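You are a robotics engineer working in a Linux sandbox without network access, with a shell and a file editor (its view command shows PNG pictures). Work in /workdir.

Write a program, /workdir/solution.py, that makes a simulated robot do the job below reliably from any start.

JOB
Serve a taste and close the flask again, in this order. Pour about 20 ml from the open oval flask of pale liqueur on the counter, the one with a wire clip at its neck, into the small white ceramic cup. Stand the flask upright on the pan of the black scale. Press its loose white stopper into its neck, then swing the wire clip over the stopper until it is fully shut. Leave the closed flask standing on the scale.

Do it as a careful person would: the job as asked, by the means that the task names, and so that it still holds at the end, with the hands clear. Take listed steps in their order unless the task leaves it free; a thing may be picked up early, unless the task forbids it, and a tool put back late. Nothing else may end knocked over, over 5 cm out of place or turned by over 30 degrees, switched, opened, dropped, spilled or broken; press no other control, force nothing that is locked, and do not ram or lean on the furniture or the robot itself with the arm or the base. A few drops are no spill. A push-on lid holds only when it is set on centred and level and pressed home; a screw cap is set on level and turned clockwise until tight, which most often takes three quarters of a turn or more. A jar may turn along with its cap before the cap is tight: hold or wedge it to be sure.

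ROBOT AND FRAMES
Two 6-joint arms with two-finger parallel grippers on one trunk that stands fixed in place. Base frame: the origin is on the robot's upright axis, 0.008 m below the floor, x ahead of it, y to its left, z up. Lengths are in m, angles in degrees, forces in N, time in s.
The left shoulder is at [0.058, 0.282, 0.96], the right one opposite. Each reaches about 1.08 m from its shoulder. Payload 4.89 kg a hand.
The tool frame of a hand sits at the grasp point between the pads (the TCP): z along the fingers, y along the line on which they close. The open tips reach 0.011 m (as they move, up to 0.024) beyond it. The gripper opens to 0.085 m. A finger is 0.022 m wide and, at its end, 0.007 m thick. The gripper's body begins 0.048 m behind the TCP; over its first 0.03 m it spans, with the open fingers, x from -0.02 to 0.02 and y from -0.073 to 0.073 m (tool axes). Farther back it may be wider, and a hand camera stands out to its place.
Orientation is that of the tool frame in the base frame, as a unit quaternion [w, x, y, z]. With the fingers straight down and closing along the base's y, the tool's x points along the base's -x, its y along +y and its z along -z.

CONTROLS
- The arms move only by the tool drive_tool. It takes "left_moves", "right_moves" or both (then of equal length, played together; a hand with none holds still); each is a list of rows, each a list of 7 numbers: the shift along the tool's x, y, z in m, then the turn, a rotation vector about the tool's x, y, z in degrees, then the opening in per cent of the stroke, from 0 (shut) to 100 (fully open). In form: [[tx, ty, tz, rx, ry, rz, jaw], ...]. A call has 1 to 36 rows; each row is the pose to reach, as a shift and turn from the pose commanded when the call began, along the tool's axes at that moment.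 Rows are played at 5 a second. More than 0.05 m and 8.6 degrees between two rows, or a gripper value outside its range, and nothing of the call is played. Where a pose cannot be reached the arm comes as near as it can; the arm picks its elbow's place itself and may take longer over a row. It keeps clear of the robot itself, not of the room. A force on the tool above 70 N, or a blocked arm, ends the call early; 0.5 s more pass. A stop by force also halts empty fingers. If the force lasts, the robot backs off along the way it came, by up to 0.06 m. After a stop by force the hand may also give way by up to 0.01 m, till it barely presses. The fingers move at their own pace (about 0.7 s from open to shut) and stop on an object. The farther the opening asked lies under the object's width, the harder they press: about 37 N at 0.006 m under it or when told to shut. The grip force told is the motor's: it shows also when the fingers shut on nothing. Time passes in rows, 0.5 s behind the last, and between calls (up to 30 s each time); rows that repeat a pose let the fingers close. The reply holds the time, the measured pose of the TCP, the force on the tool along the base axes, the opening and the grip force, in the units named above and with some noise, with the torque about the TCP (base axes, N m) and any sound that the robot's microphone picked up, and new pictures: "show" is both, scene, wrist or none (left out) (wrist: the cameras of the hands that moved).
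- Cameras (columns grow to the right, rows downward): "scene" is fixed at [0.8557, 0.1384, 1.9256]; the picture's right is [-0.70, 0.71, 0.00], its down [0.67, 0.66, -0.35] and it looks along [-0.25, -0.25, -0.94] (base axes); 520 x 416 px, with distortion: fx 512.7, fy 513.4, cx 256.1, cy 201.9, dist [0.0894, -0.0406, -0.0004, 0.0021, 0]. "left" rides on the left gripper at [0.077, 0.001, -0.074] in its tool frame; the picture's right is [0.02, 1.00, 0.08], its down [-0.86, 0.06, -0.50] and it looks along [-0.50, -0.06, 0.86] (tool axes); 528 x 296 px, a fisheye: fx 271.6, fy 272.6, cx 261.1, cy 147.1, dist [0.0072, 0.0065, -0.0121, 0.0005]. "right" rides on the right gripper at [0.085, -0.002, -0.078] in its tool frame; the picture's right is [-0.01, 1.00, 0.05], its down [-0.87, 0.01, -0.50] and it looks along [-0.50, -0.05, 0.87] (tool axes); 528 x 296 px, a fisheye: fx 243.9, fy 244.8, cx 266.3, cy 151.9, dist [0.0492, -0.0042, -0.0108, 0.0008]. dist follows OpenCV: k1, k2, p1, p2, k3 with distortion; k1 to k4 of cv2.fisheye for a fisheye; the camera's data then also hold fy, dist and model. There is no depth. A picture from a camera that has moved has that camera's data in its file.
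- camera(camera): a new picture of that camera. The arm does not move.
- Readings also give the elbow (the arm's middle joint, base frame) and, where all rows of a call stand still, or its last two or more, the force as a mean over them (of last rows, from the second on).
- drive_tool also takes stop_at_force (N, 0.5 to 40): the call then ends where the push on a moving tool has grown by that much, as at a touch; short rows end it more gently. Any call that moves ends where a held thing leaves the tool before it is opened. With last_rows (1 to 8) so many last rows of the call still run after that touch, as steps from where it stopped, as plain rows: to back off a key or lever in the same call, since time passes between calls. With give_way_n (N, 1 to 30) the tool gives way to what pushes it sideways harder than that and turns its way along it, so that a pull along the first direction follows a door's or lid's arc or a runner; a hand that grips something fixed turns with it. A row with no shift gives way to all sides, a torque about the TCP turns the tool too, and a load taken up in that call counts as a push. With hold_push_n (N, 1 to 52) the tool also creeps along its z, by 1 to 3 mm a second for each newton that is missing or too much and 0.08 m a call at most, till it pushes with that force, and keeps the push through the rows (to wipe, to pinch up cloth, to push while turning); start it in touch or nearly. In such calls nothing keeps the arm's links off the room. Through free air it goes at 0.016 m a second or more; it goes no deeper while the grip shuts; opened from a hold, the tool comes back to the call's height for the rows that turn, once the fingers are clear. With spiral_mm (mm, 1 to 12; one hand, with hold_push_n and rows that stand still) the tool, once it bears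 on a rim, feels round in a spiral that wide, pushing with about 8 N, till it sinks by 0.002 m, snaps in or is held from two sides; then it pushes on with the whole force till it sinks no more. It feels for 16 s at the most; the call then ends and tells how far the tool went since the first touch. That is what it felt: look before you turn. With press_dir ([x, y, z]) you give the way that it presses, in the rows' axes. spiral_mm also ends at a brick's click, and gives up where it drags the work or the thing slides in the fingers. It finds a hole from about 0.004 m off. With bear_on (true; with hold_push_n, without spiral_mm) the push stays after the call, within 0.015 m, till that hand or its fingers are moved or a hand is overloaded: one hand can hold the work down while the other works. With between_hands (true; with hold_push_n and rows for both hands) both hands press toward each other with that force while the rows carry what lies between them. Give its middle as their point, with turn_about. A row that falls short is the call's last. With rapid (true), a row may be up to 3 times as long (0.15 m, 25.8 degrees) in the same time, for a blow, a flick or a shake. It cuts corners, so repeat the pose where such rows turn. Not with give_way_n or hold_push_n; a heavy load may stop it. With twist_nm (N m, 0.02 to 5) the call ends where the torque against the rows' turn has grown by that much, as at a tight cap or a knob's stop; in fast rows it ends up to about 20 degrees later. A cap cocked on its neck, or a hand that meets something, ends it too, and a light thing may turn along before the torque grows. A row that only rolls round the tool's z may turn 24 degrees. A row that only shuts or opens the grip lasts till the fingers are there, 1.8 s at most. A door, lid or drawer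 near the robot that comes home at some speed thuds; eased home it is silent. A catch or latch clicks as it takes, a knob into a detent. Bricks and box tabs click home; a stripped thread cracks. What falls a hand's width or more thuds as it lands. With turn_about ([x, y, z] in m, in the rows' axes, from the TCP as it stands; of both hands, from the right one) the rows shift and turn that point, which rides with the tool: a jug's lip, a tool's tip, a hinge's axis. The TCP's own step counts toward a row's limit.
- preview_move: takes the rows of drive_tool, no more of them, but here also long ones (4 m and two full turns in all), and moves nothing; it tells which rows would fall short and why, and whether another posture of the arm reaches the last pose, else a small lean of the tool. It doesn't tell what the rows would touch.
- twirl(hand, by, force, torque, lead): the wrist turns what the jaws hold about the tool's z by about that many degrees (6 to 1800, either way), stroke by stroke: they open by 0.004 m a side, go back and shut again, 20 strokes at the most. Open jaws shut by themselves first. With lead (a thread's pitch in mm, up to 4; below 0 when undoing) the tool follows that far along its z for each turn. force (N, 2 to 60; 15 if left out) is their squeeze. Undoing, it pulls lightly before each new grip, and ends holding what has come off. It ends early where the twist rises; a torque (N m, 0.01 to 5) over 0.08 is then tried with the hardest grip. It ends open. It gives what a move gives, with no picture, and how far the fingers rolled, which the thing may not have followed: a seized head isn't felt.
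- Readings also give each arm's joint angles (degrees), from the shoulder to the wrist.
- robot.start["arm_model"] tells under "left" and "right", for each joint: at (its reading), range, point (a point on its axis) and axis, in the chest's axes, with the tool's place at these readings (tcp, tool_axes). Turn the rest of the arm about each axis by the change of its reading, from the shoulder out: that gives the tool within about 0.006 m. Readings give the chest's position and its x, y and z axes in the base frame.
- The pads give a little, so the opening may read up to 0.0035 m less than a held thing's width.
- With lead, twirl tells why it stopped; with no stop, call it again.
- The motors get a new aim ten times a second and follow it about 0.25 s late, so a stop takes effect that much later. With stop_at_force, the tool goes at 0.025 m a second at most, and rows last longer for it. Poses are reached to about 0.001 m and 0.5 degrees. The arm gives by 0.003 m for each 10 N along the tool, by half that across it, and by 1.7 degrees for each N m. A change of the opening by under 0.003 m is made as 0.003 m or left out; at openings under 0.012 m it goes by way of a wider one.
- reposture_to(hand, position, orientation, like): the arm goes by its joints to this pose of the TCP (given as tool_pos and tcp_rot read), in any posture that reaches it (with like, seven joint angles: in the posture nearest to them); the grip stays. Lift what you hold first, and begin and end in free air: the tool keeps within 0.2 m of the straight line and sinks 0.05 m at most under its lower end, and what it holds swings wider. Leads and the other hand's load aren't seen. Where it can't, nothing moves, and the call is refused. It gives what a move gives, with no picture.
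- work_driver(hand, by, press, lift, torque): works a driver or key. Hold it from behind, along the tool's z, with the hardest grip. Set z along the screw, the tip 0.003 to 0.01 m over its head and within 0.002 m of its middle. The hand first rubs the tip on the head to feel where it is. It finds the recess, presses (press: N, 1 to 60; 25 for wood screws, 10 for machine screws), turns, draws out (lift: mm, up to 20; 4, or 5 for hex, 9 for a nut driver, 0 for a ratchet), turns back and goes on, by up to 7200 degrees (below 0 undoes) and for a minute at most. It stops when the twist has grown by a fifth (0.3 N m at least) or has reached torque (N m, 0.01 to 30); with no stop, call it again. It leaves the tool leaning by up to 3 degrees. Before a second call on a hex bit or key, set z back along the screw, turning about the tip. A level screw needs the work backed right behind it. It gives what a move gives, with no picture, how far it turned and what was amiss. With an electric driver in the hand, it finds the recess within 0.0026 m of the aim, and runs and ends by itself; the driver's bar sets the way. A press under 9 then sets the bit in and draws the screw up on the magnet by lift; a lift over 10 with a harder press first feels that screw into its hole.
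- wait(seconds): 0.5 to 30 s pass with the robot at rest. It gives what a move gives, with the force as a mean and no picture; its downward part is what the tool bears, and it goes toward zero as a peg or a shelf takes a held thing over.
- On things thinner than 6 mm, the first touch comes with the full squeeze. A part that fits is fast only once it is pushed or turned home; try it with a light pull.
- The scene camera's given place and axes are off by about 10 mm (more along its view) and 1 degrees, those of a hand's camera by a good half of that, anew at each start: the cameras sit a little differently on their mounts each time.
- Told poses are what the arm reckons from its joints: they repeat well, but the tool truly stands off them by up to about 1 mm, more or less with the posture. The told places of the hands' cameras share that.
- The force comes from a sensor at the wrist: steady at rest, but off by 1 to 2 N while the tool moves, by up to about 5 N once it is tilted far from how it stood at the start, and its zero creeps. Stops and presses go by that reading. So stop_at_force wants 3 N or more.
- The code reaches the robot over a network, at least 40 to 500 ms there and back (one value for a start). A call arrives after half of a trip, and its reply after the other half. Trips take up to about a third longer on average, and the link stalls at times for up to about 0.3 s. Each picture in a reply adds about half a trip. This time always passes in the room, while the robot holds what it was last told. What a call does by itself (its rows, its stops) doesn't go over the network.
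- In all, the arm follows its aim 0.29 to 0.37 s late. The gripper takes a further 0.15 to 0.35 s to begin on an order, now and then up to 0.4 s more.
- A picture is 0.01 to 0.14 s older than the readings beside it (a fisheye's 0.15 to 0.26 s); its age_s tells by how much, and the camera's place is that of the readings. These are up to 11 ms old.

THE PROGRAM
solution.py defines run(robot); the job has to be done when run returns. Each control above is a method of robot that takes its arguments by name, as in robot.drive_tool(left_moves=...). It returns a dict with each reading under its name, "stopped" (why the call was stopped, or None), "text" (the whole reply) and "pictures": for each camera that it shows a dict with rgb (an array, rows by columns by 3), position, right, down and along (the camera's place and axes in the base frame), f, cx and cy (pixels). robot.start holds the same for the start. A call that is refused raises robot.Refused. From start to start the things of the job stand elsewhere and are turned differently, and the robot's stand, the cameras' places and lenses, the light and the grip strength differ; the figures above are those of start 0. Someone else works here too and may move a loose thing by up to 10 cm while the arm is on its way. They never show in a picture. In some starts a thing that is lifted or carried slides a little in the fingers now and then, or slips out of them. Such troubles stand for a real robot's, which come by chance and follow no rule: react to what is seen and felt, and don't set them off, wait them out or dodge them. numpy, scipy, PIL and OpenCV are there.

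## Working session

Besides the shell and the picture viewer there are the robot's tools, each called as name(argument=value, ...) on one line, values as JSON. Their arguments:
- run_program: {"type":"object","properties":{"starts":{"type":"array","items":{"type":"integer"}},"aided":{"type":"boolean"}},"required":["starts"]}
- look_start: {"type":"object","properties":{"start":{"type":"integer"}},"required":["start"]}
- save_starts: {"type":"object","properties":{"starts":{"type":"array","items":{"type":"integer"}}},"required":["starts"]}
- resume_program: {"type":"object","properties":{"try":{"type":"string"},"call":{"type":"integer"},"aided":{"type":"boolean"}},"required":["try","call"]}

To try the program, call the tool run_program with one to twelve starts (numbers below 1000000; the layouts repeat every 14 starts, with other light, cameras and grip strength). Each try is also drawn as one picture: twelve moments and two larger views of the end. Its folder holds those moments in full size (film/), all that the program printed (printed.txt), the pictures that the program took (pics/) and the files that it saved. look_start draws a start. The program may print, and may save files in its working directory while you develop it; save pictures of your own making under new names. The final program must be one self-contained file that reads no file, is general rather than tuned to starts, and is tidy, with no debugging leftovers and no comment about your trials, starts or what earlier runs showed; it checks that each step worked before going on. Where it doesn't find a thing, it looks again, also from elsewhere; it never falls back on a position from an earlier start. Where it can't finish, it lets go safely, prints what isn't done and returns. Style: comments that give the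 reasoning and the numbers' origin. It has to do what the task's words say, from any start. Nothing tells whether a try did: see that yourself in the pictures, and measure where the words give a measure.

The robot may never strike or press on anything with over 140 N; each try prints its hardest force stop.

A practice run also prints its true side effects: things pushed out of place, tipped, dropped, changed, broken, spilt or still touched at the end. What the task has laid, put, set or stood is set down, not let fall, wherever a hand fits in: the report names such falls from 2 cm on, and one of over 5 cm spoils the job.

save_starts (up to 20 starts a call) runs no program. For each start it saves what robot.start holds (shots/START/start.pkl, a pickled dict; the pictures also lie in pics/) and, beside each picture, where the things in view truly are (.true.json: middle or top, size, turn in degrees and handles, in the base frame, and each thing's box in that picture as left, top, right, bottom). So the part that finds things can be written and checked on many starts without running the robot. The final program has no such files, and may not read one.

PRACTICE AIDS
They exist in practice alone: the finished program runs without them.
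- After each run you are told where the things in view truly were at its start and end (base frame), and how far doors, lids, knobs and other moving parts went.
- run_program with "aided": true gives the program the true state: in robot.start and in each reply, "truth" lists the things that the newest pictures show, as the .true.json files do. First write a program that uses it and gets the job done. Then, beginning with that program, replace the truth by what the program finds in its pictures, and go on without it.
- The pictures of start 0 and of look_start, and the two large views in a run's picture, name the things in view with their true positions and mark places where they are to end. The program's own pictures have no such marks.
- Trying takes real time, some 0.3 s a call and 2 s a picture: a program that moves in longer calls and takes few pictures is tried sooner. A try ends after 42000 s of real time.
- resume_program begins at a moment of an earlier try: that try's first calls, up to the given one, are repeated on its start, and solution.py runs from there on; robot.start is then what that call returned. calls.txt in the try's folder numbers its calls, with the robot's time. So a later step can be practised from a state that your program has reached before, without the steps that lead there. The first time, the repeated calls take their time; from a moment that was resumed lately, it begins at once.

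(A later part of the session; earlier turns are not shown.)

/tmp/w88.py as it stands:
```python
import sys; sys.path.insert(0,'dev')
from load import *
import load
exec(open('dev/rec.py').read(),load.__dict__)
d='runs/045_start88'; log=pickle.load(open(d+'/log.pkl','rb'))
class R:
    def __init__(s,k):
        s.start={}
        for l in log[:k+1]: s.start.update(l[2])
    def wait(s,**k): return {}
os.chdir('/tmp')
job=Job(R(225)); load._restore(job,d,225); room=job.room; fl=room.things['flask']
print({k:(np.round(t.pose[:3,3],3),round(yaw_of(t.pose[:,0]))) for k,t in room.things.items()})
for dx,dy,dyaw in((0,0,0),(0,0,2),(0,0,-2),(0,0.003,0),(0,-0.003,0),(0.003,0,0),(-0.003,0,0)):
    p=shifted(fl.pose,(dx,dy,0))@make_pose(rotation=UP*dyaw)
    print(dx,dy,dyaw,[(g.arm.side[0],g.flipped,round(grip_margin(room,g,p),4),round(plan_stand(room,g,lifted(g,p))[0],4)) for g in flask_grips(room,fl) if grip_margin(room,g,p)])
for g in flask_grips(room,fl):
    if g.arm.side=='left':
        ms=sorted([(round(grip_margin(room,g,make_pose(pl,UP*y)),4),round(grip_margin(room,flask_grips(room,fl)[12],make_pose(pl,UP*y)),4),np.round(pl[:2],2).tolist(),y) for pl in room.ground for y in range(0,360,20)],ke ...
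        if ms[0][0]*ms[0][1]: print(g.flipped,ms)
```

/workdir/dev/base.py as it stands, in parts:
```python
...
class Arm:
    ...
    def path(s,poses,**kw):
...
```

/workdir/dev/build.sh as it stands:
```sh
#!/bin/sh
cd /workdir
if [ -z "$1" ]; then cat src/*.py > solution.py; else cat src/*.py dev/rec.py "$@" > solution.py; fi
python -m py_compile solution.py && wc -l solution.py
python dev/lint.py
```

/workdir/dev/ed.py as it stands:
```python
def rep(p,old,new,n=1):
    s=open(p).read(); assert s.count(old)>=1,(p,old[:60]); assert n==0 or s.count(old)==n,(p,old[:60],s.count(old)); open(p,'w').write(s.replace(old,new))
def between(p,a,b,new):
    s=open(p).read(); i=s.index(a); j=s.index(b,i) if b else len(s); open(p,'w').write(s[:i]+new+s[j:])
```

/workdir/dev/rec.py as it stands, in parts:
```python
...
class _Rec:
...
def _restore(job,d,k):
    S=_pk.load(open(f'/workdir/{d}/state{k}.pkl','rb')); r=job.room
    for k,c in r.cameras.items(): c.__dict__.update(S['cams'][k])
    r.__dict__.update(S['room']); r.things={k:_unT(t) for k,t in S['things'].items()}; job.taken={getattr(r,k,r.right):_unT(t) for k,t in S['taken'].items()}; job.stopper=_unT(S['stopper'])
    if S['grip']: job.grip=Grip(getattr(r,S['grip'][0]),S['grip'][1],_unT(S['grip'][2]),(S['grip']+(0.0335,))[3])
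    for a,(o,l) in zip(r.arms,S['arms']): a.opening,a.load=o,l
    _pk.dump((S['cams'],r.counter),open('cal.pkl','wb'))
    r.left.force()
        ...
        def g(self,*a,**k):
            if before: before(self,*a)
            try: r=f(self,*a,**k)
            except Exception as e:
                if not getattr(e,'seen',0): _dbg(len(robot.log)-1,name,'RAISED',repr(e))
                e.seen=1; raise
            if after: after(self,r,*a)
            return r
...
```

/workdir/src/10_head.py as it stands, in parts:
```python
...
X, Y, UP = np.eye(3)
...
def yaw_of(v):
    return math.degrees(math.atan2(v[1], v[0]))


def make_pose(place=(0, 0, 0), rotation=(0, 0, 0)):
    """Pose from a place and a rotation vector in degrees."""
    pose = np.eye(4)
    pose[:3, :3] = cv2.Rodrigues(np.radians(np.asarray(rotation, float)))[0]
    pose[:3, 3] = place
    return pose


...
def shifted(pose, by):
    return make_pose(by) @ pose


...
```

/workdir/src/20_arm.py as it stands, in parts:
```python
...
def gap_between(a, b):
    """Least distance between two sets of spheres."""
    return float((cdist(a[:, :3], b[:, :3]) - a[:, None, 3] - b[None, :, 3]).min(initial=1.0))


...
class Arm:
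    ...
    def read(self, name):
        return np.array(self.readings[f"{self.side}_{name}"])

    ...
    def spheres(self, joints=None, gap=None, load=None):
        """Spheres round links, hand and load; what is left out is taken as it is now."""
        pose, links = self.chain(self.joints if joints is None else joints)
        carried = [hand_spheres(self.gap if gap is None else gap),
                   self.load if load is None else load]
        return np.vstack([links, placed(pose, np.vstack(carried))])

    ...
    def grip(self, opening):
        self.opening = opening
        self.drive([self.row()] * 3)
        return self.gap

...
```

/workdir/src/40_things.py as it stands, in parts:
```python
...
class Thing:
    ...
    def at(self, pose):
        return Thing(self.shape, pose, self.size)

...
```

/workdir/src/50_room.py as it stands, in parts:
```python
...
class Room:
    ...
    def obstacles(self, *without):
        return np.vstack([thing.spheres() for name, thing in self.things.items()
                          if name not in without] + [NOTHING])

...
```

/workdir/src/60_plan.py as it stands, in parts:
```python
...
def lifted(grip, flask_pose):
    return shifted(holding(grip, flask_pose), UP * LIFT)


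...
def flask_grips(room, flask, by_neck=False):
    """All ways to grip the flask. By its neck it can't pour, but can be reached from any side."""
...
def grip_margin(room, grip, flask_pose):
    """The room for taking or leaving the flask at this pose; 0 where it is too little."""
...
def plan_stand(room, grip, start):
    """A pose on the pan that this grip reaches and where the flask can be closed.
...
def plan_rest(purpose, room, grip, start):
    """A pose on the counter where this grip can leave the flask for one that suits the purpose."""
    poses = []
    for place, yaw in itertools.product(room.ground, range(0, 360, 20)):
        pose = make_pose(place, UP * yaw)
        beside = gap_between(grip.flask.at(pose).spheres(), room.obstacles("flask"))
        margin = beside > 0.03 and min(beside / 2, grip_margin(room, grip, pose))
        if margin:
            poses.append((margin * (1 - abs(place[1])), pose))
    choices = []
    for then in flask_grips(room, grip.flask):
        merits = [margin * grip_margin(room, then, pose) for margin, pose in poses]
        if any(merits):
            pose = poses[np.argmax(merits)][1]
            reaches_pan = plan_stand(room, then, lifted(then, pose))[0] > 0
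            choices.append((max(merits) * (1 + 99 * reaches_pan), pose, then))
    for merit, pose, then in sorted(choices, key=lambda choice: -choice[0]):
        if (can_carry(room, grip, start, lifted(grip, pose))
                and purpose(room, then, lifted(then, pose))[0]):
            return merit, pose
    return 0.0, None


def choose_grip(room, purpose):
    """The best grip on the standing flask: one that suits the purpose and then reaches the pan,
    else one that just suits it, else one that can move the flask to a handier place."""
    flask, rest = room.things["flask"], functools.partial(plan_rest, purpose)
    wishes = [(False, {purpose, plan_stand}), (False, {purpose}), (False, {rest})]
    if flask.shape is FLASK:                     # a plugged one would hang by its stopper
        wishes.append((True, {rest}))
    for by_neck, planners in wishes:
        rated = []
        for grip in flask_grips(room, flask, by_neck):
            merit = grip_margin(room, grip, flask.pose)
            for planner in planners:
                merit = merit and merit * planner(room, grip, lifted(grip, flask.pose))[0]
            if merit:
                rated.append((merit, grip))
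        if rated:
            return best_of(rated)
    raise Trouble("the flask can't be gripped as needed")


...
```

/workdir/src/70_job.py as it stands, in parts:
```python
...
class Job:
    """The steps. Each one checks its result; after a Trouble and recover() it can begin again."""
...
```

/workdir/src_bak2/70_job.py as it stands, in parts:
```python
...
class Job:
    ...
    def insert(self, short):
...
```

```bash
cd /workdir; export OMP_NUM_THREADS=1; python - <<'E'
import sys; sys.path.insert(0,'dev')
from ed import *
rep('src/60_plan.py',"itertools.product(room.ground, range(0, 360, 20))","itertools.product(room.ground, range(0, 360, 10))")
rep('src/60_plan.py',"""    choices = []
    for then in flask_grips(room, grip.flask):
        merits = [margin * grip_margin(room, then, pose) for margin, pose in poses]
""","""    choices = []
    settling = [make_pose(rotation=UP * turn) for turn in (-3, 3)]       # it turns when let go
    for then in flask_grips(room, grip.flask):
        merits = [margin * min(grip_margin(room, then, pose @ turn) for turn in settling)
                  for margin, pose in poses]
""")
E
cat > /tmp/w88b.py <<'E'
exec(open('/tmp/w88.py').read().split("for dx,dy,dyaw")[0])
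t=time.time(); g=choose_grip(room,plan_stand); print(g.arm.side,g.flipped,g.width,time.time()-t)
m,p=plan_rest(plan_stand,room,g,lifted(g,fl.pose)); print(m,p[:3,3],yaw_of(p[:,0]))
for dx,dy,dyaw in((0,0,0),(0,0,2),(0,0,-2),(0,0.003,0),(0,-0.003,0),(0.003,0,0),(-0.003,0,0)):
    q=shifted(p,(dx,dy,0))@make_pose(rotation=UP*dyaw)
    print(dx,dy,dyaw,[(g.arm.side[0],g.flipped,round(grip_margin(room,g,q),4),round(plan_stand(room,g,lifted(g,q))[0],4)) for g in flask_grips(room,fl) if grip_margin(room,g,q)])
E
time python /tmp/w88b.py
```

```text
{'cup': (array([0.734, 0.16 , 0.849]), 0), 'stopper': (array([ 0.744, -0.025,  0.849]), 0), 'scale': (array([ 0.808, -0.222,  0.849]), 164), 'flask': (array([ 0.82 , -0.023,  0.849]), 99)}
right False 0.022311586422552314 52.574947357177734
0.09 [0.9    0.     0.8495] 50.0
0 0 0 [('r', True, 0.0213, np.float64(0.0136)), ('r', True, 0.03, np.float64(0.0136)), ('r', True, 0.0109, np.float64(0.0135))]
0 0 2 [('r', True, 0.0185, np.float64(0.0136)), ('r', True, 0.03, np.float64(0.0136)), ('r', True, 0.0107, np.float64(0.0135))]
0 0 -2 [('r', True, 0.0236, np.float64(0.0136)), ('r', True, 0.03, np.float64(0.0136)), ('r', True, 0.0115, np.float64(0.0135))]
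0 0.003 0 [('r', True, 0.0208, np.float64(0.0136)), ('r', True, 0.03, np.float64(0.0136)), ('r', True, 0.0111, np.float64(0.0135))]
0 -0.003 0 [('r', True, 0.0217, np.float64(0.0136)), ('r', True, 0.03, np.float64(0.0136)), ('r', True, 0.0108, np.float64(0.0135))]
0.003 0 0 [('r', True, 0.0199, np.float64(0.0136)), ('r', True, 0.03, np.float64(0.0136)), ('r', True, 0.0109, np.float64(0.0135))]
-0.003 0 0 [('r', True, 0.0226, np.float64(0.0136)), ('r', True, 0.03, np.float64(0.0136)), ('r', True, 0.011, np.float64(0.0135))]
real	1m4.979s
user	1m4.792s
sys	0m0.132s
```

```bash
cd /workdir; export OMP_NUM_THREADS=1; cat > /tmp/w88c.py <<'E'
exec(open('/tmp/w88.py').read().split("job=Job")[0])
job=Job(R(147)); load._restore(job,d,147); room=job.room; g=job.grip; fl=g.flask
print({k:(np.round(t.pose[:3,3],3),round(yaw_of(t.pose[:,0]))) for k,t in room.things.items()}, [(t.pose[:3,3],yaw_of(t.pose[:,0])) for t in job.taken.values()])
print(g.arm.side,g.flipped,g.width,len(room.ground), sorted((round(a,2),round(b,2)) for a,b,_ in np.array(list(room.ground)).tolist())); t=time.time()
m,p=plan_rest(plan_stand,room,g,g.arm.pose); print(m,time.time()-t)
if m: print(p[:3,3],yaw_of(p[:,0]))
for pl in sorted(room.ground):
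    ys=[y for y in range(0,360,10) if gap_between(fl.at(make_pose(pl,UP*y)).spheres(), room.obstacles("flask"))>0.03 and grip_margin(room,g,make_pose(pl,UP*y))]
    if ys: print(np.round(pl[:2],2),ys)
E
time python /tmp/w88c.py; sed -n 59,80p runs/045_start88/debug.txt
```

```text
{'cup': (array([0.734, 0.16 , 0.849]), 0), 'stopper': (array([ 0.744, -0.025,  0.849]), 0), 'scale': (array([ 0.808, -0.221,  0.849]), 164)} [(array([ 0.857 , -0.0777,  0.8495]), 94.0155583896915)]
right False 0.033367774337299226 31 [(0.74, 0.1), (0.74, 0.16), (0.76, -0.02), (0.76, 0.04), (0.78, -0.08), (0.78, 0.08), (0.8, -0.16), (0.8, -0.1), (0.8, -0.04), (0.82, -0.22), (0.82, -0.06), (0.82, -0.02), (0.82, 0.0), (0.82, 0.04), (0.82, 0.1), (0.82, 0.16), (0.84, -0.18), (0.84, -0.08), (0.84, 0.04), (0.86, -0.16), (0.86, -0.12), (0.86, -0.1), (0.86, -0.08), (0.86, -0.04), (0.86, 0.08), (0.88, -0.22), (0.9, -0.18), (0.9, -0.06), (0.9, 0.0), (0.92, -0.12), (0.94, -0.08)]
0.0 2.651604652404785
[0.78 0.08] [90, 100, 110]
[ 0.82 -0.06] [80, 90, 100]
[ 0.82 -0.02] [90, 100]
[0.82 0.  ] [90, 100]
[0.82 0.04] [90, 100]
[0.82 0.1 ] [90, 100]
[0.82 0.16] [100]
[0.84 0.04] [90, 100]
[ 0.86 -0.08] [80, 90, 100]
[ 0.86 -0.04] [80, 90, 100]
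[0.86 0.08] [90, 100]
[ 0.9  -0.06] [80, 90]
[0.9 0. ] [90]
[ 0.94 -0.08] [80]
147 STEP stand
155 track_flask flask sup 0.35 moved 0.0 0.0 err [-0.6  1.8 -1. ] tilt 1.5/1 yaw -0.8
155 confirm scale sup 0.50 moved 1.0 0.1 err [ 1.  -0.3 -0.5] tilt 0.0/0
162 confirm flask sup 0.33 moved 1.1 1.2 err [-0.2  3.8 -0.9] tilt 0.0/0 yaw -2.2
167 confirm flask sup 0.34 moved 0.5 0.2 err [-0.2  3.2 -0.9] tilt 0.0/0 yaw -2.4
170 confirm flask sup 0.27 moved 1.2 0.8 err [ 0.1  2.1 -0.9] tilt 0.0/0 yaw -1.6
180 track_flask flask sup 0.38 moved 0.1 0.0 err [-0.5  2.1 -0.8] tilt 0.7/0 yaw -1.9
186 track_flask flask sup 0.36 moved 0.0 0.0 err [-0.6  2.1 -0.9] tilt 0.8/0 yaw -1.9
186 confirm scale sup 0.50 moved 0.0 0.0 err [ 1.  -0.3 -0.5] tilt 0.0/0
193 confirm flask sup 0.36 moved 1.0 0.8 err [-0.1  3.5 -0.9] tilt 0.0/0 yaw -2.8
198 confirm flask sup 0.34 moved 0.0 0.0 err [-0.1  3.5 -0.9] tilt 0.0/0 yaw -2.8
201 confirm flask sup 0.27 moved 1.2 1.6 err [ 0.2  2.4 -0.9] tilt 0.0/0 yaw -1.2
211 track_flask flask sup 0.40 moved 0.0 0.0 err [-0.2  2.5 -0.3] tilt 1.1/0 yaw -0.2
217 track_flask flask sup 0.38 moved 0.1 0.0 err [-0.4  3.2 -0.3] tilt 0.8/0 yaw -0.2
217 confirm scale sup 0.51 moved 0.0 0.0 err [ 1.  -0.3 -0.5] tilt 0.0/0
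224 confirm flask sup 0.35 moved 2.6 1.2 err [-0.6  3.5 -0.9] tilt 0.0/0 yaw -2.2
225 stand RAISED Trouble("the flask can't be gripped as needed")
225 STEP recover
225 STEP stand
229 confirm flask sup 0.34 moved 0.4 0.1 err [-0.2  3.6 -0.9] tilt 0.0/0 yaw -2.3
232 confirm flask sup 0.29 moved 1.5 1.2 err [-0.1  2.1 -0.9] tilt 0.0/0 yaw -1.1
242 track_flask flask sup 0.39 moved 0.1 0.0 err [-0.3  1.6 -1.5] tilt 0.8/0 yaw 0.0
real	0m3.524s
user	0m3.426s
sys	0m0.084s
```

```bash
cd /workdir; export OMP_NUM_THREADS=1; ls runs | wc -l; du -sh runs; df -h . | tail -1; ls dev; cat dev/x_neck.py 2>/dev/null; cat dev/x_move.py dev/x_lie.py
```

```text
120
7.2G	runs
/dev/vda        252G  9.1G   73G  12% /
base.py
brief.py
build.sh
calls.py
e1.py
e2.py
e3.py
e4.py
e5.py
e6.py
e7.py
ed.py
lint.py
load.py
mk_track.py
mont.py
rec.py
t1.py
t2.py
t3.py
t4.py
t5.py
t6.py
t7.py
t8.py
t_cal.py
t_clip.py
t_clip2.py
t_fake.py
t_fits.py
t_level.py
t_lie.py
t_moved.py
t_pale.py
t_plan.py
t_pour.py
t_pour2.py
t_press.py
t_press2.py
t_slip.py
t_spill.py
t_survey.py
t_swing.py
t_track.py
t_track2.py
t_w.py
t_why.py
trk.py
x_fork.py
x_fork2.py
x_fork3.py
x_full.py
x_lie.py
x_move.py
x_neck.py
x_press.py
x_push.py
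x_spit.py
x_survey.py
x_sw.py
x_weigh.py
_g0=flask_grips; _cg0=choose_grip; _first=[1]
def choose_grip(room,purpose):
    global flask_grips
    if _first:
        _first.pop(); want=(60,30)[int(room.things['flask'].pose[1,3]>0.1)]
        flask_grips=lambda r,f,by_neck=None: [] if by_neck is False else [g for g in _g0(r,f,by_neck) if not by_neck or abs(math.degrees(math.asin(-g.flask.pose[2,2]))-want)<1]
        try: g=_cg0(room,purpose); print('neck',want,g.arm.side,np.round(g.flask.pose[1,:3])); return g
        finally: flask_grips=_g0
    return _cg0(room,purpose)
_run=run
def run(robot): _main(robot,_run)
_c0=Room.confirm; _seen=[]
def _c1(self,name,views):
    _seen.append(name); rng=np.random.default_rng(int(self.counter*1e6)+len(_seen))
    if (name,_seen.count(name)) in(('flask',2),('cup',1),('stopper',1)):
        t=self.things[name]; self.things[name]=t.at(shifted(t.pose,heading(rng.uniform(0,360))*rng.uniform(0.03,0.1)))
    return _c0(self,name,views)
Room.confirm=_c1
_DROPS=[0.035]
_p=Job.hold_stopper_upright
def _h(job):
    _p(job)
    if _DROPS:
        room,arm=job.room,job.right; rng=np.random.default_rng(int(room.counter*1e6)); _DROPS.pop()
        arm.move(arm.pose@make_pose(rotation=(rng.uniform(-12,12),rng.uniform(-15,15),rng.uniform(-25,25))))
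        arm.drive([arm.row((0,0,0)),[0,0,0,0,0,0,33],[0,0,0,0,0,0,33],[0,0,0,0,0,0,33]]); arm.nudge(UP*0.05)
        raise Trouble('test drop')
Job.hold_stopper_upright=_h
_run=run
def run(robot): _main(robot,_run)
```

```bash
cd /workdir; grep -l "^neck" runs/*/printed.txt | while read f; do echo $f; cat $f | cut -c1-200 | head; done
```

```text
runs/034_start67/printed.txt
neck 60 left [ 1. -0.  0.]
Done: the cup holds about 19 ml, and the closed flask is on the scale.
runs/034_start70/printed.txt
neck 30 left [-1.  0.  0.]
Done: the cup holds about 20 ml, and the closed flask is on the scale.
runs/034_start73/printed.txt
neck 60 right [ 1. -0.  0.]
Trouble: the clip didn't click shut.
Done: the cup holds about 21 ml, and the closed flask is on the scale.
runs/034_start75/printed.txt
neck 30 left [0. 1. 0.]
Done: the cup holds about 20 ml, and the closed flask is on the scale.
```

```bash
cd /workdir; export OMP_NUM_THREADS=1; python - <<'E'
import sys; sys.path.insert(0,'dev')
from ed import *
rep('src/60_plan.py',"""        wishes.append((True, {rest}))
""","""        wishes += [(True, {planner}) for planner in (purpose, rest) if planner is not plan_pour]
""")
E
python /tmp/w88b.py | head -3; (timeout 560 python dev/t_fake.py 0 14 > /tmp/f0.txt 2>&1 &) ; timeout 500 python dev/t_fake.py 14 28 3; cat /tmp/f0.txt
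```

```text
{'cup': (array([0.734, 0.16 , 0.849]), 0), 'stopper': (array([ 0.744, -0.025,  0.849]), 0), 'scale': (array([ 0.808, -0.222,  0.849]), 164), 'flask': (array([ 0.82 , -0.023,  0.849]), 99)}
right True 0.022311586422552314 14.80871033668518
0.058862755977609774 [0.82   0.     0.8495] 140.0
14 cup [ 0.03 -0.05] ok lfn rf rows 1681 jump 12 t 53
15 cup [-0.03 -0.08] ok lf rows 1448 jump 21 t 7
16 cup [-0.06 -0.03] ok rf rows 1348 jump 13 t 8
17 cup [ 0.03 -0.04] ok lf rows 1216 jump 11 t 13
18 cup [-0.07  0.05] ok lf rf rows 1549 jump 15 t 16
19 cup [-0.08  0.05] ok lf rows 1423 jump 10 t 9
20 cup [-0.01  0.07] ok rf lf rows 1513 jump 25 t 70
21 cup [0.07 0.04] ok lf rf rows 1562 jump 15 t 15
22 cup [-0.03  0.04] ok lf rows 1262 jump 16 t 23
23 cup [-0.03 -0.07] ok after(the right hand finds no free way) rf rows 1278 jump 14 t 7
24 cup [-0.03  0.06] ok lf rf rows 1798 jump 16 t 14
25 cup [0.02 0.03] ok lf rows 1323 jump 10 t 16
26 cup [-0.05  0.  ] ok lf rows 1272 jump 16 t 8
27 cup [-0.04  0.09] ok lf rows 1213 jump 12 t 23
0  ok lf rows 1204 jump 12 t 9
1  ok lf rows 1232 jump 21 t 7
2  ok rf rows 1470 jump 13 t 8
3  ok lf rows 1198 jump 11 t 13
4  ok rf lf lf rows 2034 jump 15 t 25
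5  ok lf rows 1390 jump 10 t 10
6  ok rf lf rows 1501 jump 25 t 59
7  ok rf lf rows 1531 jump 25 t 16
8  ok lf rows 1256 jump 16 t 18
9  ok rf rows 1324 jump 14 t 8
10  ok lf rf rows 1669 jump 16 t 15
11  ok lf rows 1443 jump 10 t 17
12  ok rf lf rows 1622 jump 24 t 18
13  ok lf rows 1198 jump 12 t 20
```

```bash
cd /workdir; export OMP_NUM_THREADS=1; (timeout 570 python dev/t_fake.py 42 56 3 > /tmp/f0.txt 2>&1 &) ; timeout 570 python dev/t_fake.py 56 70 3; cat /tmp/f0.txt
```

```text
56 flask [-0.05 -0.04] ok lf rows 1200 jump 22 t 12
57 flask [-0.03 -0.06] ok lf rows 1224 jump 16 t 7
58 flask [-0.03  0.09] ok rf rows 1462 jump 13 t 9
59 flask [-0.04  0.04] ok lf rows 1187 jump 12 t 13
60 flask [-0.02  0.04] ok rf lf lf rows 2025 jump 14 t 24
61 flask [-0.06  0.06] ok lf rows 1246 jump 13 t 9
62 flask [-0.07 -0.05] ok rf lf rows 1501 jump 24 t 67
63 flask [-0.09 -0.04] ok lf rf rows 1683 jump 15 t 15
64 flask [ 0.07 -0.02] ok lf rows 1266 jump 13 t 19
65 flask [0.07 0.02] ok rf rows 1330 jump 14 t 8
66 flask [ 0.07 -0.04] ok lf rf rows 1795 jump 17 t 14
67 flask [-0.04  0.02] ok lf rows 1440 jump 10 t 16
68 flask [-0.09  0.01] ok lf rows 1287 jump 12 t 10
69 flask [-0.06 -0.03] ok lf rows 1337 jump 10 t 21
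42 flask [-0.06  0.02] ok lfn rf rows 1542 jump 13 t 66
43 flask [-0.02 -0.03] ok lf rows 1223 jump 16 t 7
44 flask [0.04 0.04] ok rf rows 1369 jump 13 t 8
45 flask [ 0.03 -0.07] ok lf rows 1204 jump 11 t 13
46 flask [ 0.04 -0.02] ok lfn lf rows 1735 jump 12 t 46
47 flask [-0.   -0.09] ok lf rows 1286 jump 23 t 10
48 flask [-0.06  0.05] ok rf lf rows 1500 jump 24 t 62
49 flask [-0.05  0.06] ok rf rows 1250 jump 22 t 10
50 flask [ 0.02 -0.09] ok rf rows 1245 jump 11 t 17
```

```bash
cd /workdir; cat src/30_view.py src/40_things.py | cut -c1-110 | head -c 29500
```

```text
# ------------------------------------------------------------------------------------ pictures

# The part of the counter that either arm can reach, and a kitchen counter's usual height.
AREA_X, AREA_Y, USUAL_HEIGHT = (0.42, 1.14), (-0.7, 0.7), 0.85


def level_grid(height, step, xs=AREA_X, ys=AREA_Y):
    """Points of a level plane, rows along x and columns along y."""
    x, y = np.meshgrid(np.arange(*xs, step), np.arange(*ys, step), indexing="ij")
    return np.stack([x, y, np.full_like(x, height)], axis=-1).astype(np.float32)


def sample(image, pixels):
    """The image's values at any array of pixels, 0 outside."""
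    flat = np.asarray(pixels, np.float32).reshape(-1, 2)
    rows = np.resize(flat, (len(flat) // 1024 + 1, 1024, 2))     # remap wants a 2-D table
    values = cv2.remap(image, rows, None, cv2.INTER_LINEAR).reshape(-1, *image.shape[2:])
    return values[:len(flat)].reshape(np.shape(pixels)[:-1] + image.shape[2:])


class Camera:
    """What is learnt of a camera: the error of its told pose, and how it shows the wood."""

    def __init__(self, doubt):
        self.doubt = np.repeat(doubt, 3)         # how far its told place and axes may be off
        self.error = np.eye(4)
        self.wood_blue = self.wood_green = self.wood_shade = 0.0


class View:
    """A picture with its lens and its camera's pose (axes: right, down, along)."""

    def __init__(self, camera, picture, robot_spheres):
        self.camera = camera
        self.told = make_pose(picture["position"])
        self.told[:3, :3] = np.column_stack([picture[k] for k in ("right", "down", "along")])
        self.focal = np.array([picture["f"], picture.get("fy", picture["f"])])
        self.middle = np.array([picture["cx"], picture["cy"]])
        self.lens = np.append(picture.get("dist", []), np.zeros(5))[:5]
        self.fisheye = picture.get("model") == "fisheye"
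        self.rgb = np.asarray(picture["rgb"], np.float32)
        # As logarithms, so that exposure and colour cast only add a constant. The 8 calms noise.
        self.shade = np.log(self.rgb.mean(axis=2) + 8)
        self.green, self.blue = (np.log((self.rgb[..., k] + 8) / (self.rgb[..., 0] + 8))
                                 for k in (1, 2))
        rays = self.own_rays(np.indices(self.shade.shape)[::-1].transpose(1, 2, 0))
        self.clear = np.ones(self.shade.shape, np.float32)       # 0 where the robot is in the way
        for *centre, radius in placed(np.linalg.inv(self.pose), robot_spheres):
            distance = np.linalg.norm(centre)
            if distance > radius + 0.02:
                self.clear[rays @ centre > math.sqrt(distance ** 2 - (radius + 0.002) ** 2)] = 0

    @property
    def pose(self):
        return self.told @ self.camera.error

    @property
    def place(self):
        return self.pose[:3, 3]

    @property
    def pale(self):
        """0 on wood, about 0.5 on the liqueur, 1 on white and black, more on blue."""
        return (self.blue - self.camera.wood_blue) / 0.5

    @property
    def light(self):
        """0 on wood, above 0 on white, below -0.7 on black."""
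        return self.shade - self.camera.wood_shade

    def radius_at(self, angle):
        """How far from the middle, in focal lengths, a ray at this angle to the axis shows."""
        if self.fisheye:
            return angle * np.polyval([*self.lens[3::-1], 1], np.minimum(angle, 1.4) ** 2)
        tangent = np.tan(np.minimum(angle, 1.4))
        return tangent * np.polyval([*self.lens[[4, 1, 0]], 1], np.minimum(tangent, 0.9) ** 2)

    def skew(self, flat):
        """OpenCV's tangential distortion, which a fisheye lacks."""
        p = np.zeros(2) if self.fisheye else self.lens[[3, 2]]
        return 2 * flat * (flat @ p)[..., None] + p * (flat ** 2).sum(axis=-1, keepdims=True)

    def pixels(self, points):
        own = apply(np.linalg.inv(self.pose), points)
        off = np.hypot(own[..., 0], own[..., 1]) + 1e-9
        flat = own[..., :2] * (self.radius_at(np.arctan2(off, own[..., 2])) / off)[..., None]
        return (flat if self.fisheye else flat + self.skew(flat)) * self.focal + self.middle

    def own_rays(self, pixels):
        """Unit rays through pixels, along the camera's own axes."""
        flat = (pixels - self.middle) / self.focal
        flat = flat - self.skew(flat)
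        table = np.linspace(0, 1.4, 400)
        angle = np.interp(np.linalg.norm(flat, axis=-1), self.radius_at(table), table)[..., None]
        return np.concatenate([unit(flat) * np.sin(angle), np.cos(angle)], axis=-1)

    def at(self, image, points):
        return sample(image, self.pixels(points))


def counter_marks(view, height):
    """Grain, seams and print on the counter, found in the picture as redrawn from straight
    above, where they look alike from all cameras."""
    step = 0.0015
    pixels = view.pixels(level_grid(height, step))
    grain = sample(view.shade - cv2.GaussianBlur(view.shade, (0, 0), 8), pixels)
    clear = cv2.erode((sample(view.clear, pixels) > 0.99).astype(np.uint8), np.ones((11, 11)))
    marks, looks = cv2.SIFT_create(2500, enable_precise_upscale=True).detectAndCompute(
        (128 + 127 * np.tanh(6 * grain)).astype(np.uint8), clear)
    places = np.array([(AREA_X[0] + step * mark.pt[1], AREA_Y[0] + step * mark.pt[0], height)
                       for mark in marks]).reshape(-1, 3)
    # Cloth, scale and other blue or black things stand some mm above the counter.
    bare = view.at(cv2.dilate(view.pale, np.ones((7, 7))), places) < 1.15
    return SimpleNamespace(places=places, looks=looks, bare=bare,
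                           rays=view.own_rays(view.pixels(places)))


def shared_marks(views, height, within):
    """For each mark seen in two views: their numbers, its two rays, and whether it lies bare."""
    marks = [counter_marks(view, height) for view in views]
    shared = []
    for (i, one), (j, two) in itertools.combinations(enumerate(marks), 2):
        if min(len(one.places), len(two.places)) < 2:
            continue
        near = (cdist(one.places, two.places) < 0.08).astype(np.uint8)
        for found in cv2.BFMatcher().knnMatch(one.looks, two.looks, k=2, mask=near):
            if len(found) == 2 and found[0].distance < 0.75 * found[1].distance:
                a, b = found[0].queryIdx, found[0].trainIdx
                if math.dist(one.places[a], two.places[b]) < within:
                    shared.append(((i, j), (one.rays[a], two.rays[b]), one.bare[a] & two.bare[b]))
    if len(shared) < 100:
        raise Trouble("the counter is not seen well enough to measure from")
    return [np.array(column) for column in zip(*shared)]


def calibrate(views, cameras):
    """Learn the cameras' errors and colours from these views; return the counter's height.

    A told camera pose is up to 15 mm off, too much for a stopper. The arm's poses are good to
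    1 mm, so the right corrections are those with which the rays to each mark meet, and those
    to bare marks meet in one level plane."""
    spots = level_grid(USUAL_HEIGHT, 0.02, (0.55, 1.0), (-0.5, 0.5))     # mostly bare wood
    for camera in cameras:
        colours = np.vstack([view.at(np.dstack([view.blue, view.green, view.shade]),
                                     spots[view.at(view.clear, spots) == 1])
                             for view in views if view.camera is camera])
        camera.wood_blue, camera.wood_green, camera.wood_shade = np.median(colours, axis=0)

    def misses(unknowns, numbers, rays, bare, noise):
        for camera, error in zip(cameras, unknowns[1:].reshape(-1, 6)):
            camera.error = make_pose(*(error * camera.doubt).reshape(2, 3))
        poses = np.array([view.pose for view in views])[numbers]
        eyes, ways = poses[..., :3, 3], np.einsum("nkij,nkj->nki", poses[..., :3, :3], rays)
        ranges = (USUAL_HEIGHT + unknowns[0] / 100 - eyes[..., 2]) / ways[..., 2]
        hits = eyes + ranges[..., None] * ways
        miss = (hits[:, 0] - hits[:, 1]) / np.linalg.norm(ranges, axis=1, keepdims=True) / noise
        # Across the plane of both rays a miss counts at any height, the other way only if bare.
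        across = unit(np.cross(eyes[:, 0] - eyes[:, 1], ways.sum(axis=1)))
        other = np.cross(across, unit(ways.sum(axis=1)))
        both = np.append((miss * across).sum(axis=1), (miss * other).sum(axis=1)[bare])
        return np.append(both / np.sqrt(1 + both ** 2), unknowns[1:])    # wrong pairs count 1

    unknowns = np.zeros(1 + 6 * len(cameras))    # the height in cm, then errors as shares of doubt
    for within, noises in ((0.06, (0.03, 0.01, 0.003)), (0.012, (0.003, 0.0015))):   # in radians
        shared = shared_marks(views, USUAL_HEIGHT + unknowns[0] / 100, within)
        for noise in noises:
            unknowns = least_squares(misses, unknowns, args=(*shared, noise), max_nfev=12).x
    misses(unknowns, *shared, 1.0)
    return USUAL_HEIGHT + unknowns[0] / 100


# -------------------------------------------------------------------------------------- things

def ring(z, half_x, half_y=None):
    """A closed level ellipse round the upright axis."""
    t = np.linspace(0, 2 * np.pi, 33)
    return np.column_stack([half_x * np.cos(t), (half_y or half_x) * np.sin(t), 0 * t + z])


def slab(z, half_x, half_y, corner):
    """A level rectangle with round corners."""
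    points = ring(z, corner)
    return points + np.where(points >= 0, 1, -1) * (half_x - corner, half_y - corner, 0)


class Shape:
    """Convex bodies, whose outlines are edges in any picture, thin lines that show besides, and
    spheres that cover it all. The origin is the middle of its foot. `angle` is how far the
    flask's clip or the stopper is from upright."""

    def __init__(self, name, bodies, lines, spheres, angle=0):
        self.name, self.spheres, self.angle = name, np.array(spheres), angle
        parts = [np.vstack(body) for body in bodies] + lines
        self.points = np.vstack(parts)
        numbers = np.split(np.arange(len(self.points)), np.cumsum([len(p) for p in parts])[:-1])
        self.bodies, self.lines = numbers[:len(bodies)], numbers[len(bodies):]

    def strokes(self, points, view):
        """Spots 2 or 3 px apart on outlines and lines, each between two of the placed points.

        Gives their two numbers, the share of the way between them, and whether it's a line."""
        rays = points - view.place
        axes = np.linalg.svd(rays.mean(axis=0)[None])[2]
        flat = (rays @ axes[1:].T / (rays @ axes[0])[:, None]).astype(np.float32)
        hulls = [body[cv2.convexHull(flat[body], returnPoints=False)[:, 0]] for body in self.bodies]
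        outlines = [(np.append(hull, hull[0]), False) for hull in hulls]
        spots = []
        for line, thin in outlines + [(line, True) for line in self.lines]:
            steps = np.linalg.norm(np.diff(view.pixels(points[line]), axis=0), axis=1)
            way = np.append(0, np.cumsum(steps))
            at = np.interp(np.arange(0, way[-1], 2 if thin else 3), way, np.arange(len(line)))
            first = np.minimum(at.astype(int), len(line) - 2)
            spots.append((line[first], line[first + 1], at - first, np.full(len(at), thin)))
        return [np.concatenate(column) for column in zip(*spots)]


# Sizes as measured in close-ups; each thing's own size is fitted as a factor on them.
# The flask's x is its wide axis and the clip's hinge; the open clip stands out along -y.
FLASK_HEIGHT, LIP_RADIUS, FLASK_THICKNESS = 0.182, 0.0112, 0.0335
HINGE_HEIGHT, CLIP_REACH, CLIP_WIDTH = 0.156, 0.0405, 0.0334
CLIP_OPEN, CLIP_UP = 85, 15                      # from 15 degrees on, its bar is over the stopper
FLASK_BODY = [(0.008, 0.02, 0.012), (0.025, 0.0285, 0.0155), (0.045, 0.033, 0.016),   # z, half
              (0.065, 0.034, 0.016), (0.085, 0.0325, 0.0155), (0.105, 0.028, 0.0155),  # width, half
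              (0.13, 0.014, 0.013)]                                                   # thickness
CUP_HEIGHT, CUP_RADIUS, CUP_WALL = 0.058, 0.025, 0.003
CUP_INSIDE = [(0.0043, 0.016), (0.012, 0.018), (0.03, 0.0205), (0.059, 0.0222)]       # z, radius
STOPPER_HEIGHT, STOPPER_RADIUS, PLUG_LENGTH, HEAD_MIDDLE = 0.017, 0.012, 0.006, 0.012
STOPPER_BODY = [(0, 0.0075), (0.007, STOPPER_RADIUS), (STOPPER_HEIGHT, STOPPER_RADIUS)]  # z, radius
CLOSED_HEIGHT = FLASK_HEIGHT + STOPPER_HEIGHT - PLUG_LENGTH
SCALE_HEIGHT, SCALE_HALVES, PAN_SHIFT = 0.018, (0.109, 0.083), 0.0165


def clip_wire(angle):
    """The clip's four corners at this angle from upright (shut)."""
    bar = make_pose(rotation=angle * X)[:3, 2] * CLIP_REACH
    side = X * (CLIP_WIDTH / 2 - 0.0013)         # the wire is 2.6 mm thick
    return UP * HINGE_HEIGHT + np.array([side, side + bar, bar - side, -side])


def flask_shape(plugged, clip_angle=CLIP_OPEN):
    wire = clip_wire(clip_angle)
    bodies, lines = [[ring(*row) for row in FLASK_BODY]], [wire]
    spheres = [(side * (wide - thick), 0, z, thick + 0.002)
               for z, wide, thick in FLASK_BODY for side in (-1, 0, 1)]
    spheres += [(0, 0, z, LIP_RADIUS + 0.002) for z in (0.145, 0.16, 0.173)]
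    spheres += [(*point, 0.008) for point in (*wire, *(wire[1:] + wire[:-1]) / 2)]
    if plugged:
        bodies.append([ring(z, STOPPER_RADIUS) for z in (FLASK_HEIGHT + 0.001, CLOSED_HEIGHT)])
        spheres.append((0, 0, FLASK_HEIGHT + 0.004, STOPPER_RADIUS + 0.002))
    else:
        lines.append(ring(FLASK_HEIGHT - 0.001, LIP_RADIUS - 0.0015))
    return Shape("flask", bodies, lines, spheres, clip_angle)


def stopper_shape(tilt):
    """The stopper with its top tipped towards x, and its head's middle above the origin."""
    rings = np.array([apply(make_pose(rotation=Y * tilt), ring(z - HEAD_MIDDLE, radius))
                      for z, radius in STOPPER_BODY])
    middle = -rings[..., 2].min() * UP
    bodies = [rings + middle] * 2 + [rings[2:] + middle]         # the edge of its top shows less
    return Shape("stopper", bodies, [], [(*middle, STOPPER_RADIUS + 0.002)], tilt)


FLASK = flask_shape(plugged=False)
CUP = Shape("cup", [[ring(z, radius + CUP_WALL) for z, radius in CUP_INSIDE]],
            [ring(CUP_HEIGHT, CUP_RADIUS - CUP_WALL / 2)],
            [(0, 0, 0.025, CUP_RADIUS)] + [(*point, 0.006) for point in ring(0.053, 0.02)[::2]])
# The stopper can rest on its plug, on the edges of plug and head, on its side and on its top.
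STOPPER, *TIPPED_STOPPERS = (stopper_shape(tilt) for tilt in (0, 49, 90, 180))
SCALE = Shape("scale", [[slab(z, *SCALE_HALVES, 0.019) for z in (0.012, 0.016)]], [],
              [(x, y, 0, SCALE_HEIGHT + 0.004) for x in np.linspace(-0.095, 0.095, 10)
               for y in np.linspace(-0.07, 0.07, 8)])


class Thing:
    """A shape at a pose. After a fit, `support` (0 to 1) tells how clearly the pictures show it
    there. A few spots can match by chance, so `proof` also grows with the root of their number."""

    def __init__(self, shape, pose, size=1.0):
        self.shape, self.pose, self.size = shape, pose, size
        self.support = self.proof = 0.0

    @property
    def shows(self):
        """Where a thing is expected, less support will do than a search asks for."""
        return self.support > 0.6 * SIGNS[self.shape.name].least

    def spot(self, points):
        """Points of its shape in the base frame."""
        return apply(self.pose, np.asarray(points) * self.size)

    def spheres(self):
        return placed(self.pose, self.shape.spheres * self.size)

    def at(self, pose):
        return Thing(self.shape, pose, self.size)

    def changed(self, change):
        """Shifted and turned along its own axes (three numbers each), and grown by a share."""
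        middle = make_pose(UP * self.shape.points[:, 2].mean())
        pose = self.pose @ middle @ make_pose(change[:3], change[3:6]) @ np.linalg.inv(middle)
        return Thing(self.shape, pose, self.size * (1 + change[6]))


ACROSS = np.arange(-30, 30.1, 0.5)               # pixels across an expected edge or line


def evidence(thing, view, changes):
    """How much each place across the thing's edges and lines looks like one (0 to 1), and by
    how many pixels each of the changes moves these."""
    points = thing.spot(thing.shape.points)
    a, b, share, thin = thing.shape.strokes(points, view)

    def pixels(moved, ahead=0.0):
        return view.pixels(moved[a] + (moved[b] - moved[a]) * (share[:, None] + ahead))

    middles = pixels(points)
    normals = unit(pixels(points, 0.01) - middles) @ [[0, 1], [-1, 0]]
    moves = [((pixels(thing.changed(change / 20).spot(thing.shape.points)) - middles)
              * normals).sum(axis=1) * 20 for change in changes]
    across = middles[:, None] + ACROSS[:, None] * normals[:, None]
    values = sample(np.dstack([view.shade, 1.5 * view.blue]), across)
    values = ndimage.gaussian_filter1d(values, 1.0, axis=1)
    step = np.roll(values, 2, axis=1) - np.roll(values, -2, axis=1)
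    before, after = (values - np.roll(values, by, axis=1) for by in (5, -5))
    contrast = np.where(thin[:, None], np.maximum((before * after).sum(axis=2), 0),
                        (step ** 2).sum(axis=2))
    clear = ndimage.minimum_filter1d(sample(view.clear, across), 11, axis=1, mode="constant") > 0.99
    seen = clear[:, len(ACROSS) // 2]
    # Wood grain has a contrast of about 0.04, the liqueur against wood one of 0.2.
    return (clear * contrast / (contrast + 0.18 ** 2))[seen], np.transpose(moves)[seen]


def fit(thing, views, spans, rounds=(1, 0.4, 0.2)):
    """The thing, changed by up to about `spans` so that it lies best on the pictures' edges."""
    chance = np.random.default_rng(0)
    changes = np.diag(spans)[np.nonzero(spans)]
    so_far = np.zeros(len(changes))
    for reach in rounds:
        tables, moves = zip(*(evidence(thing, view, changes) for view in views))
        # A far view has few spots, but may be the only one to tell the distance from a near one.
        weights = np.concatenate([np.full(len(each), (len(each) + 20) ** -0.5) for each in tables])
        if len(weights) < 8:
            return thing.at(thing.pose)
        table, moves = np.vstack(tables).astype(np.float32), np.vstack(moves)
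        table -= ndimage.uniform_filter1d(table, 33, axis=1)     # so that a busy ground counts 0
        # Try many changes at once, and go on trying round the best ones.
        tries = chance.uniform(-reach, reach, (1200, len(changes)))
        for _ in range(7):
            columns = 2 * (tries @ moves.T - ACROSS[0])
            rows = np.broadcast_to(np.arange(len(table)), columns.shape)
            scores = sample(table, np.stack([columns, rows], axis=-1)) @ weights / weights.sum()
            # A change has its price, a tenth of a good fit's support for a whole span, so that
            # what the pictures can't tell stays as it was.
            order = np.argsort(0.04 * ((so_far + tries) ** 2).sum(axis=1) - scores)
            best = tries[order[:20]]
            spread = chance.normal(0, 0.25, (200, len(best))) @ (best - best.mean(axis=0))
            tries = np.vstack([best, best[:5].repeat(40, axis=0) + spread])
        so_far += best[:5].mean(axis=0)
        thing = thing.changed(best[:5].mean(axis=0) @ changes)
        thing.support, thing.proof = scores[order[0]], scores[order[0]] * weights.sum()
    return thing


def agreed(views, image_of, points, share):
    """What the views show at these places, as the value that this share of them stays under.

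    It is 0 where fewer than three views see a place."""
    values = np.sort([np.where(view.at(view.clear, points) > 0.99, view.at(image_of(view), points),
                               np.nan) for view in views], axis=0)
    count = np.isfinite(values).sum(axis=0)
    chosen = np.take_along_axis(values, (share * count).astype(int)[None], axis=0)[0]
    return np.where(count >= 3, chosen, 0).astype(np.float32)


# What gives a thing away in the level plane at some height, where all views agree on it: a disc
# that stands out from a ring round it. The flask is pale at its shoulder, the cup dark within a
# white rim, the stopper white and the scale black. Then the turns to try and the least support.
Sign = namedtuple("Sign", "shape height disc ring image_of share yaws least")
SIGNS = {
    "flask": Sign(FLASK, 0.115, 0.014, (0.028, 0.04), lambda v: v.pale.clip(0, 0.7), 0.15,
                  range(0, 360, 30), 0.22),
    "cup": Sign(CUP, CUP_HEIGHT, 0.018, (0.021, 0.026), lambda v: -v.light.clip(-0.5, 0.3), 0.5,
                [0], 0.22),
    "stopper": Sign(STOPPER, STOPPER_HEIGHT, 0.01, (0.016, 0.025),
                    lambda v: v.pale.clip(0, 1) + v.light.clip(-1, 0.4), 0.4, [0], 0.36),
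    "scale": Sign(SCALE, SCALE_HEIGHT, 0.08, (0.13, 0.16), lambda v: -v.light.clip(-1, -0.4), 0.5,
                  range(0, 180, 12), 0.34)}


def search(shape, views, counter):
    """The thing of this shape, wherever it stands at that height, or None."""
    sign, step = SIGNS[shape.name], 0.0025
    grid = level_grid(counter + sign.height, step)
    reach = math.ceil(sign.ring[1] / step)
    radius = np.hypot(*np.mgrid[-reach:reach + 1, -reach:reach + 1]) * step
    disc, band = radius < sign.disc, (radius > sign.ring[0]) & (radius < sign.ring[1])
    score = cv2.filter2D(agreed(views, sign.image_of, grid, sign.share), -1,
                         disc / disc.sum() - band / band.sum())
    peaks = (score == ndimage.maximum_filter(score, reach)) & (score > score.max() / 2)
    places = grid[peaks][np.argsort(-score[peaks])[:5]] - UP * sign.height
    slack, swing = 0.006 + sign.disc / 5, 0.6 * max(np.diff(sign.yaws), default=0)
    found = [fit(Thing(shape, make_pose(place, UP * yaw)), views, (slack, slack, 0, 0, 0, swing, 0),
                 rounds=(1,)) for place in places for yaw in sign.yaws]
    found = [fit(thing, views, (slack, slack, 0, 0, 0, swing, 0.04))
             for thing in sorted(found, key=lambda thing: -thing.support)[:3]]
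    found = [thing for thing in found if thing.support > sign.least and abs(thing.size - 1) < 0.12]
    return max(found, key=lambda thing: thing.support, default=None)


def other_things(views, counter, known):
    """Spheres where something else stands on the counter.

    No view sees wood through such a place. That also holds just above a flat cloth or card, so
    two views have to see it against something other than those."""
    def no_wood(points):                         # white, yellow and black are 0.15 to 0.3 greener
        return agreed(views, lambda view: view.green - view.camera.wood_green, points, 0.15) > 0.08

    step = 0.01
    solid = flat = ndimage.binary_dilation(no_wood(level_grid(counter, step)), np.ones((3, 3)))
    tops = np.zeros(flat.shape)
    for height in np.arange(0.02, 0.25, 0.02):
        grid, unexplained = level_grid(counter + height, step), 0
        solid = ndimage.binary_dilation(solid) & no_wood(grid)
        for view in views:
            behind = grid + (grid - view.place) * height / (view.place[2] - counter - height)
            on_flat = sample(np.float32(flat), (behind - grid[0, 0])[..., 1::-1] / step)
            unexplained += (1 - on_flat) * view.at(view.clear, grid)
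        tops[solid & (unexplained >= 2)] = height
    tops *= ndimage.binary_opening(tops > 0.03, np.ones((2, 2)))         # specks are chance
    # Nearer to the robot than all known things lies the floor, whose colour misleads.
    known = np.vstack([thing.spheres() for thing in known])[:, :2]
    feet = level_grid(counter, step).reshape(-1, 3)
    columns = [(place, top) for place, top in zip(feet, tops.flat)
               if top and place[0] > min(known[:, 0]) and cdist([place[:2]], known).min() > 0.03]
    # Thin tips such as a bottle's neck may not show, hence 3 cm more. One sphere in 2 cm is enough.
    places = [place + UP * height for place, top in columns
              for height in np.arange(top + 0.03, 0.02, -0.02)]
    places = np.unique(np.round(np.reshape(places, (-1, 3)) / 0.02), axis=0) * 0.02
    return np.insert(places, 3, 0.015, axis=1)


def lie_of(stopper, views):
    """The stopper in the rest and turn that fit these close views best."""
    lies = [Thing(shape, make_pose(stopper.pose[:3, 3], UP * yaw))
            for shape in (STOPPER, *TIPPED_STOPPERS)
            for yaw in range(0, 360, 30 if shape.angle % 180 else 360)]
    return max((fit(lie, views, (0.008, 0.008, 0, 0, 0, 30, 0)) for lie in lies),
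               key=lambda lie: lie.support)


def with_clip(flask, views):
    """The plugged flask in the turn, and with its clip at the angle, that fit these views best."""
    def best(near, angles, turns, slack):
        guesses = [Thing(flask_shape(True, angle), near.pose @ make_pose(rotation=UP * turn),
                         near.size) for angle in angles for turn in turns]
        return max((fit(guess, views, (slack, slack, 0, 0, 0, 1000 * slack, 0), rounds=(1, 0.4))
                    for guess in guesses), key=lambda thing: thing.support)

    flask = best(flask, range(0, CLIP_OPEN + 1, 5), range(-20, 21, 10), 0.005)
    angle = flask.shape.angle
    # Near level the pictures tell the angle poorly, and pinching too low does no harm.
    finer = [CLIP_OPEN] if angle >= 60 else range(max(0, angle - 4), angle + 5)
    return best(flask, finer, (-2, 0, 2), 0.001)


def pan_of(scale, views):
    """The pose of the pan's middle. The pan lies towards the end that has no display."""
    ends = [np.mean(agreed(views, lambda v: v.light, scale.spot(
        ring(SCALE_HEIGHT, 0.008, 0.02) + X * end * 0.085), 0.5)) for end in (-1, 1)]
    return scale.pose @ make_pose(scale.size * np.array(
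        [PAN_SHIFT if ends[0] > ends[1] else -PAN_SHIFT, 0, SCALE_HEIGHT]))


def wall_in_sight(cup, levels, eye, spheres):
    """Rings of points on the cup's inner wall, and which of them the rim and the spheres leave
    in sight from the eye."""
    points = cup.spot([ring(z, np.interp(z, *zip(*CUP_INSIDE))) for z in levels])
    rim, ways = cup.spot(UP * CUP_HEIGHT), unit(eye - points)
    crossing = points + ways * ((rim - points)[..., 2:] / ways[..., 2:])
    in_sight = np.linalg.norm(crossing - rim, axis=-1) < (CUP_RADIUS - 2 * CUP_WALL) * cup.size
    return points, in_sight & unblocked(eye, points, spheres)


def millilitres(cup, view, spheres):
    """How much the cup holds, from where the pool meets the far wall, or None if that's hidden.

    The pool is darker than the wall, and shows from 3 ml on. A millimetre of level is 1.2 ml."""
    step, band = 0.00025, 8                      # the wall is compared 2 mm over and under a level
    levels = np.arange(CUP_INSIDE[0][0], CUP_HEIGHT - 0.012, step)
    points, in_sight = wall_in_sight(cup, levels, view.place, spheres)
    in_sight &= view.at(view.clear, points) > 0.99
    colour = view.at(view.rgb[..., 0] + view.rgb[..., 2], points)
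    hidden = ~(in_sight[2 * band:] & in_sight[:-2 * band])
    enough = (~hidden).sum(axis=1) >= 4
    if enough.mean() < 0.4:
        return None
    over, under = np.ma.array(colour[2 * band:], mask=hidden), colour[:-2 * band]
    # Medians round the wall, since the stream and its splashes hide parts of it.
    fall = np.ma.median(over - under, axis=1).filled(0) * enough
    edge = np.argmax(ndimage.gaussian_filter1d(fall, 3))
    radii = np.interp(levels[:edge + band], *zip(*CUP_INSIDE))
    volume = float((np.pi * radii ** 2).sum() * step * cup.size ** 3 * 1e6)
    # Across a pool's edge the light falls by 0.24 or more, on an empty wall by 0.12 at most.
    return volume if volume > 3 and fall[edge] > 0.18 * np.ma.median(over[edge]) else 0.0
```

```bash
cd /workdir; tail -5 /tmp/f0.txt; pkill -f t_fake; dev/build.sh
```

```text
47 flask [-0.   -0.09] ok lf rows 1286 jump 23 t 10
48 flask [-0.06  0.05] ok rf lf rows 1500 jump 24 t 62
49 flask [-0.05  0.06] ok rf rows 1250 jump 22 t 10
50 flask [ 0.02 -0.09] ok rf rows 1245 jump 11 t 17
51 flask [ 0.05 -0.02] ok rf rows 1333 jump 14 t 9
1835 solution.py
0 long lines
```

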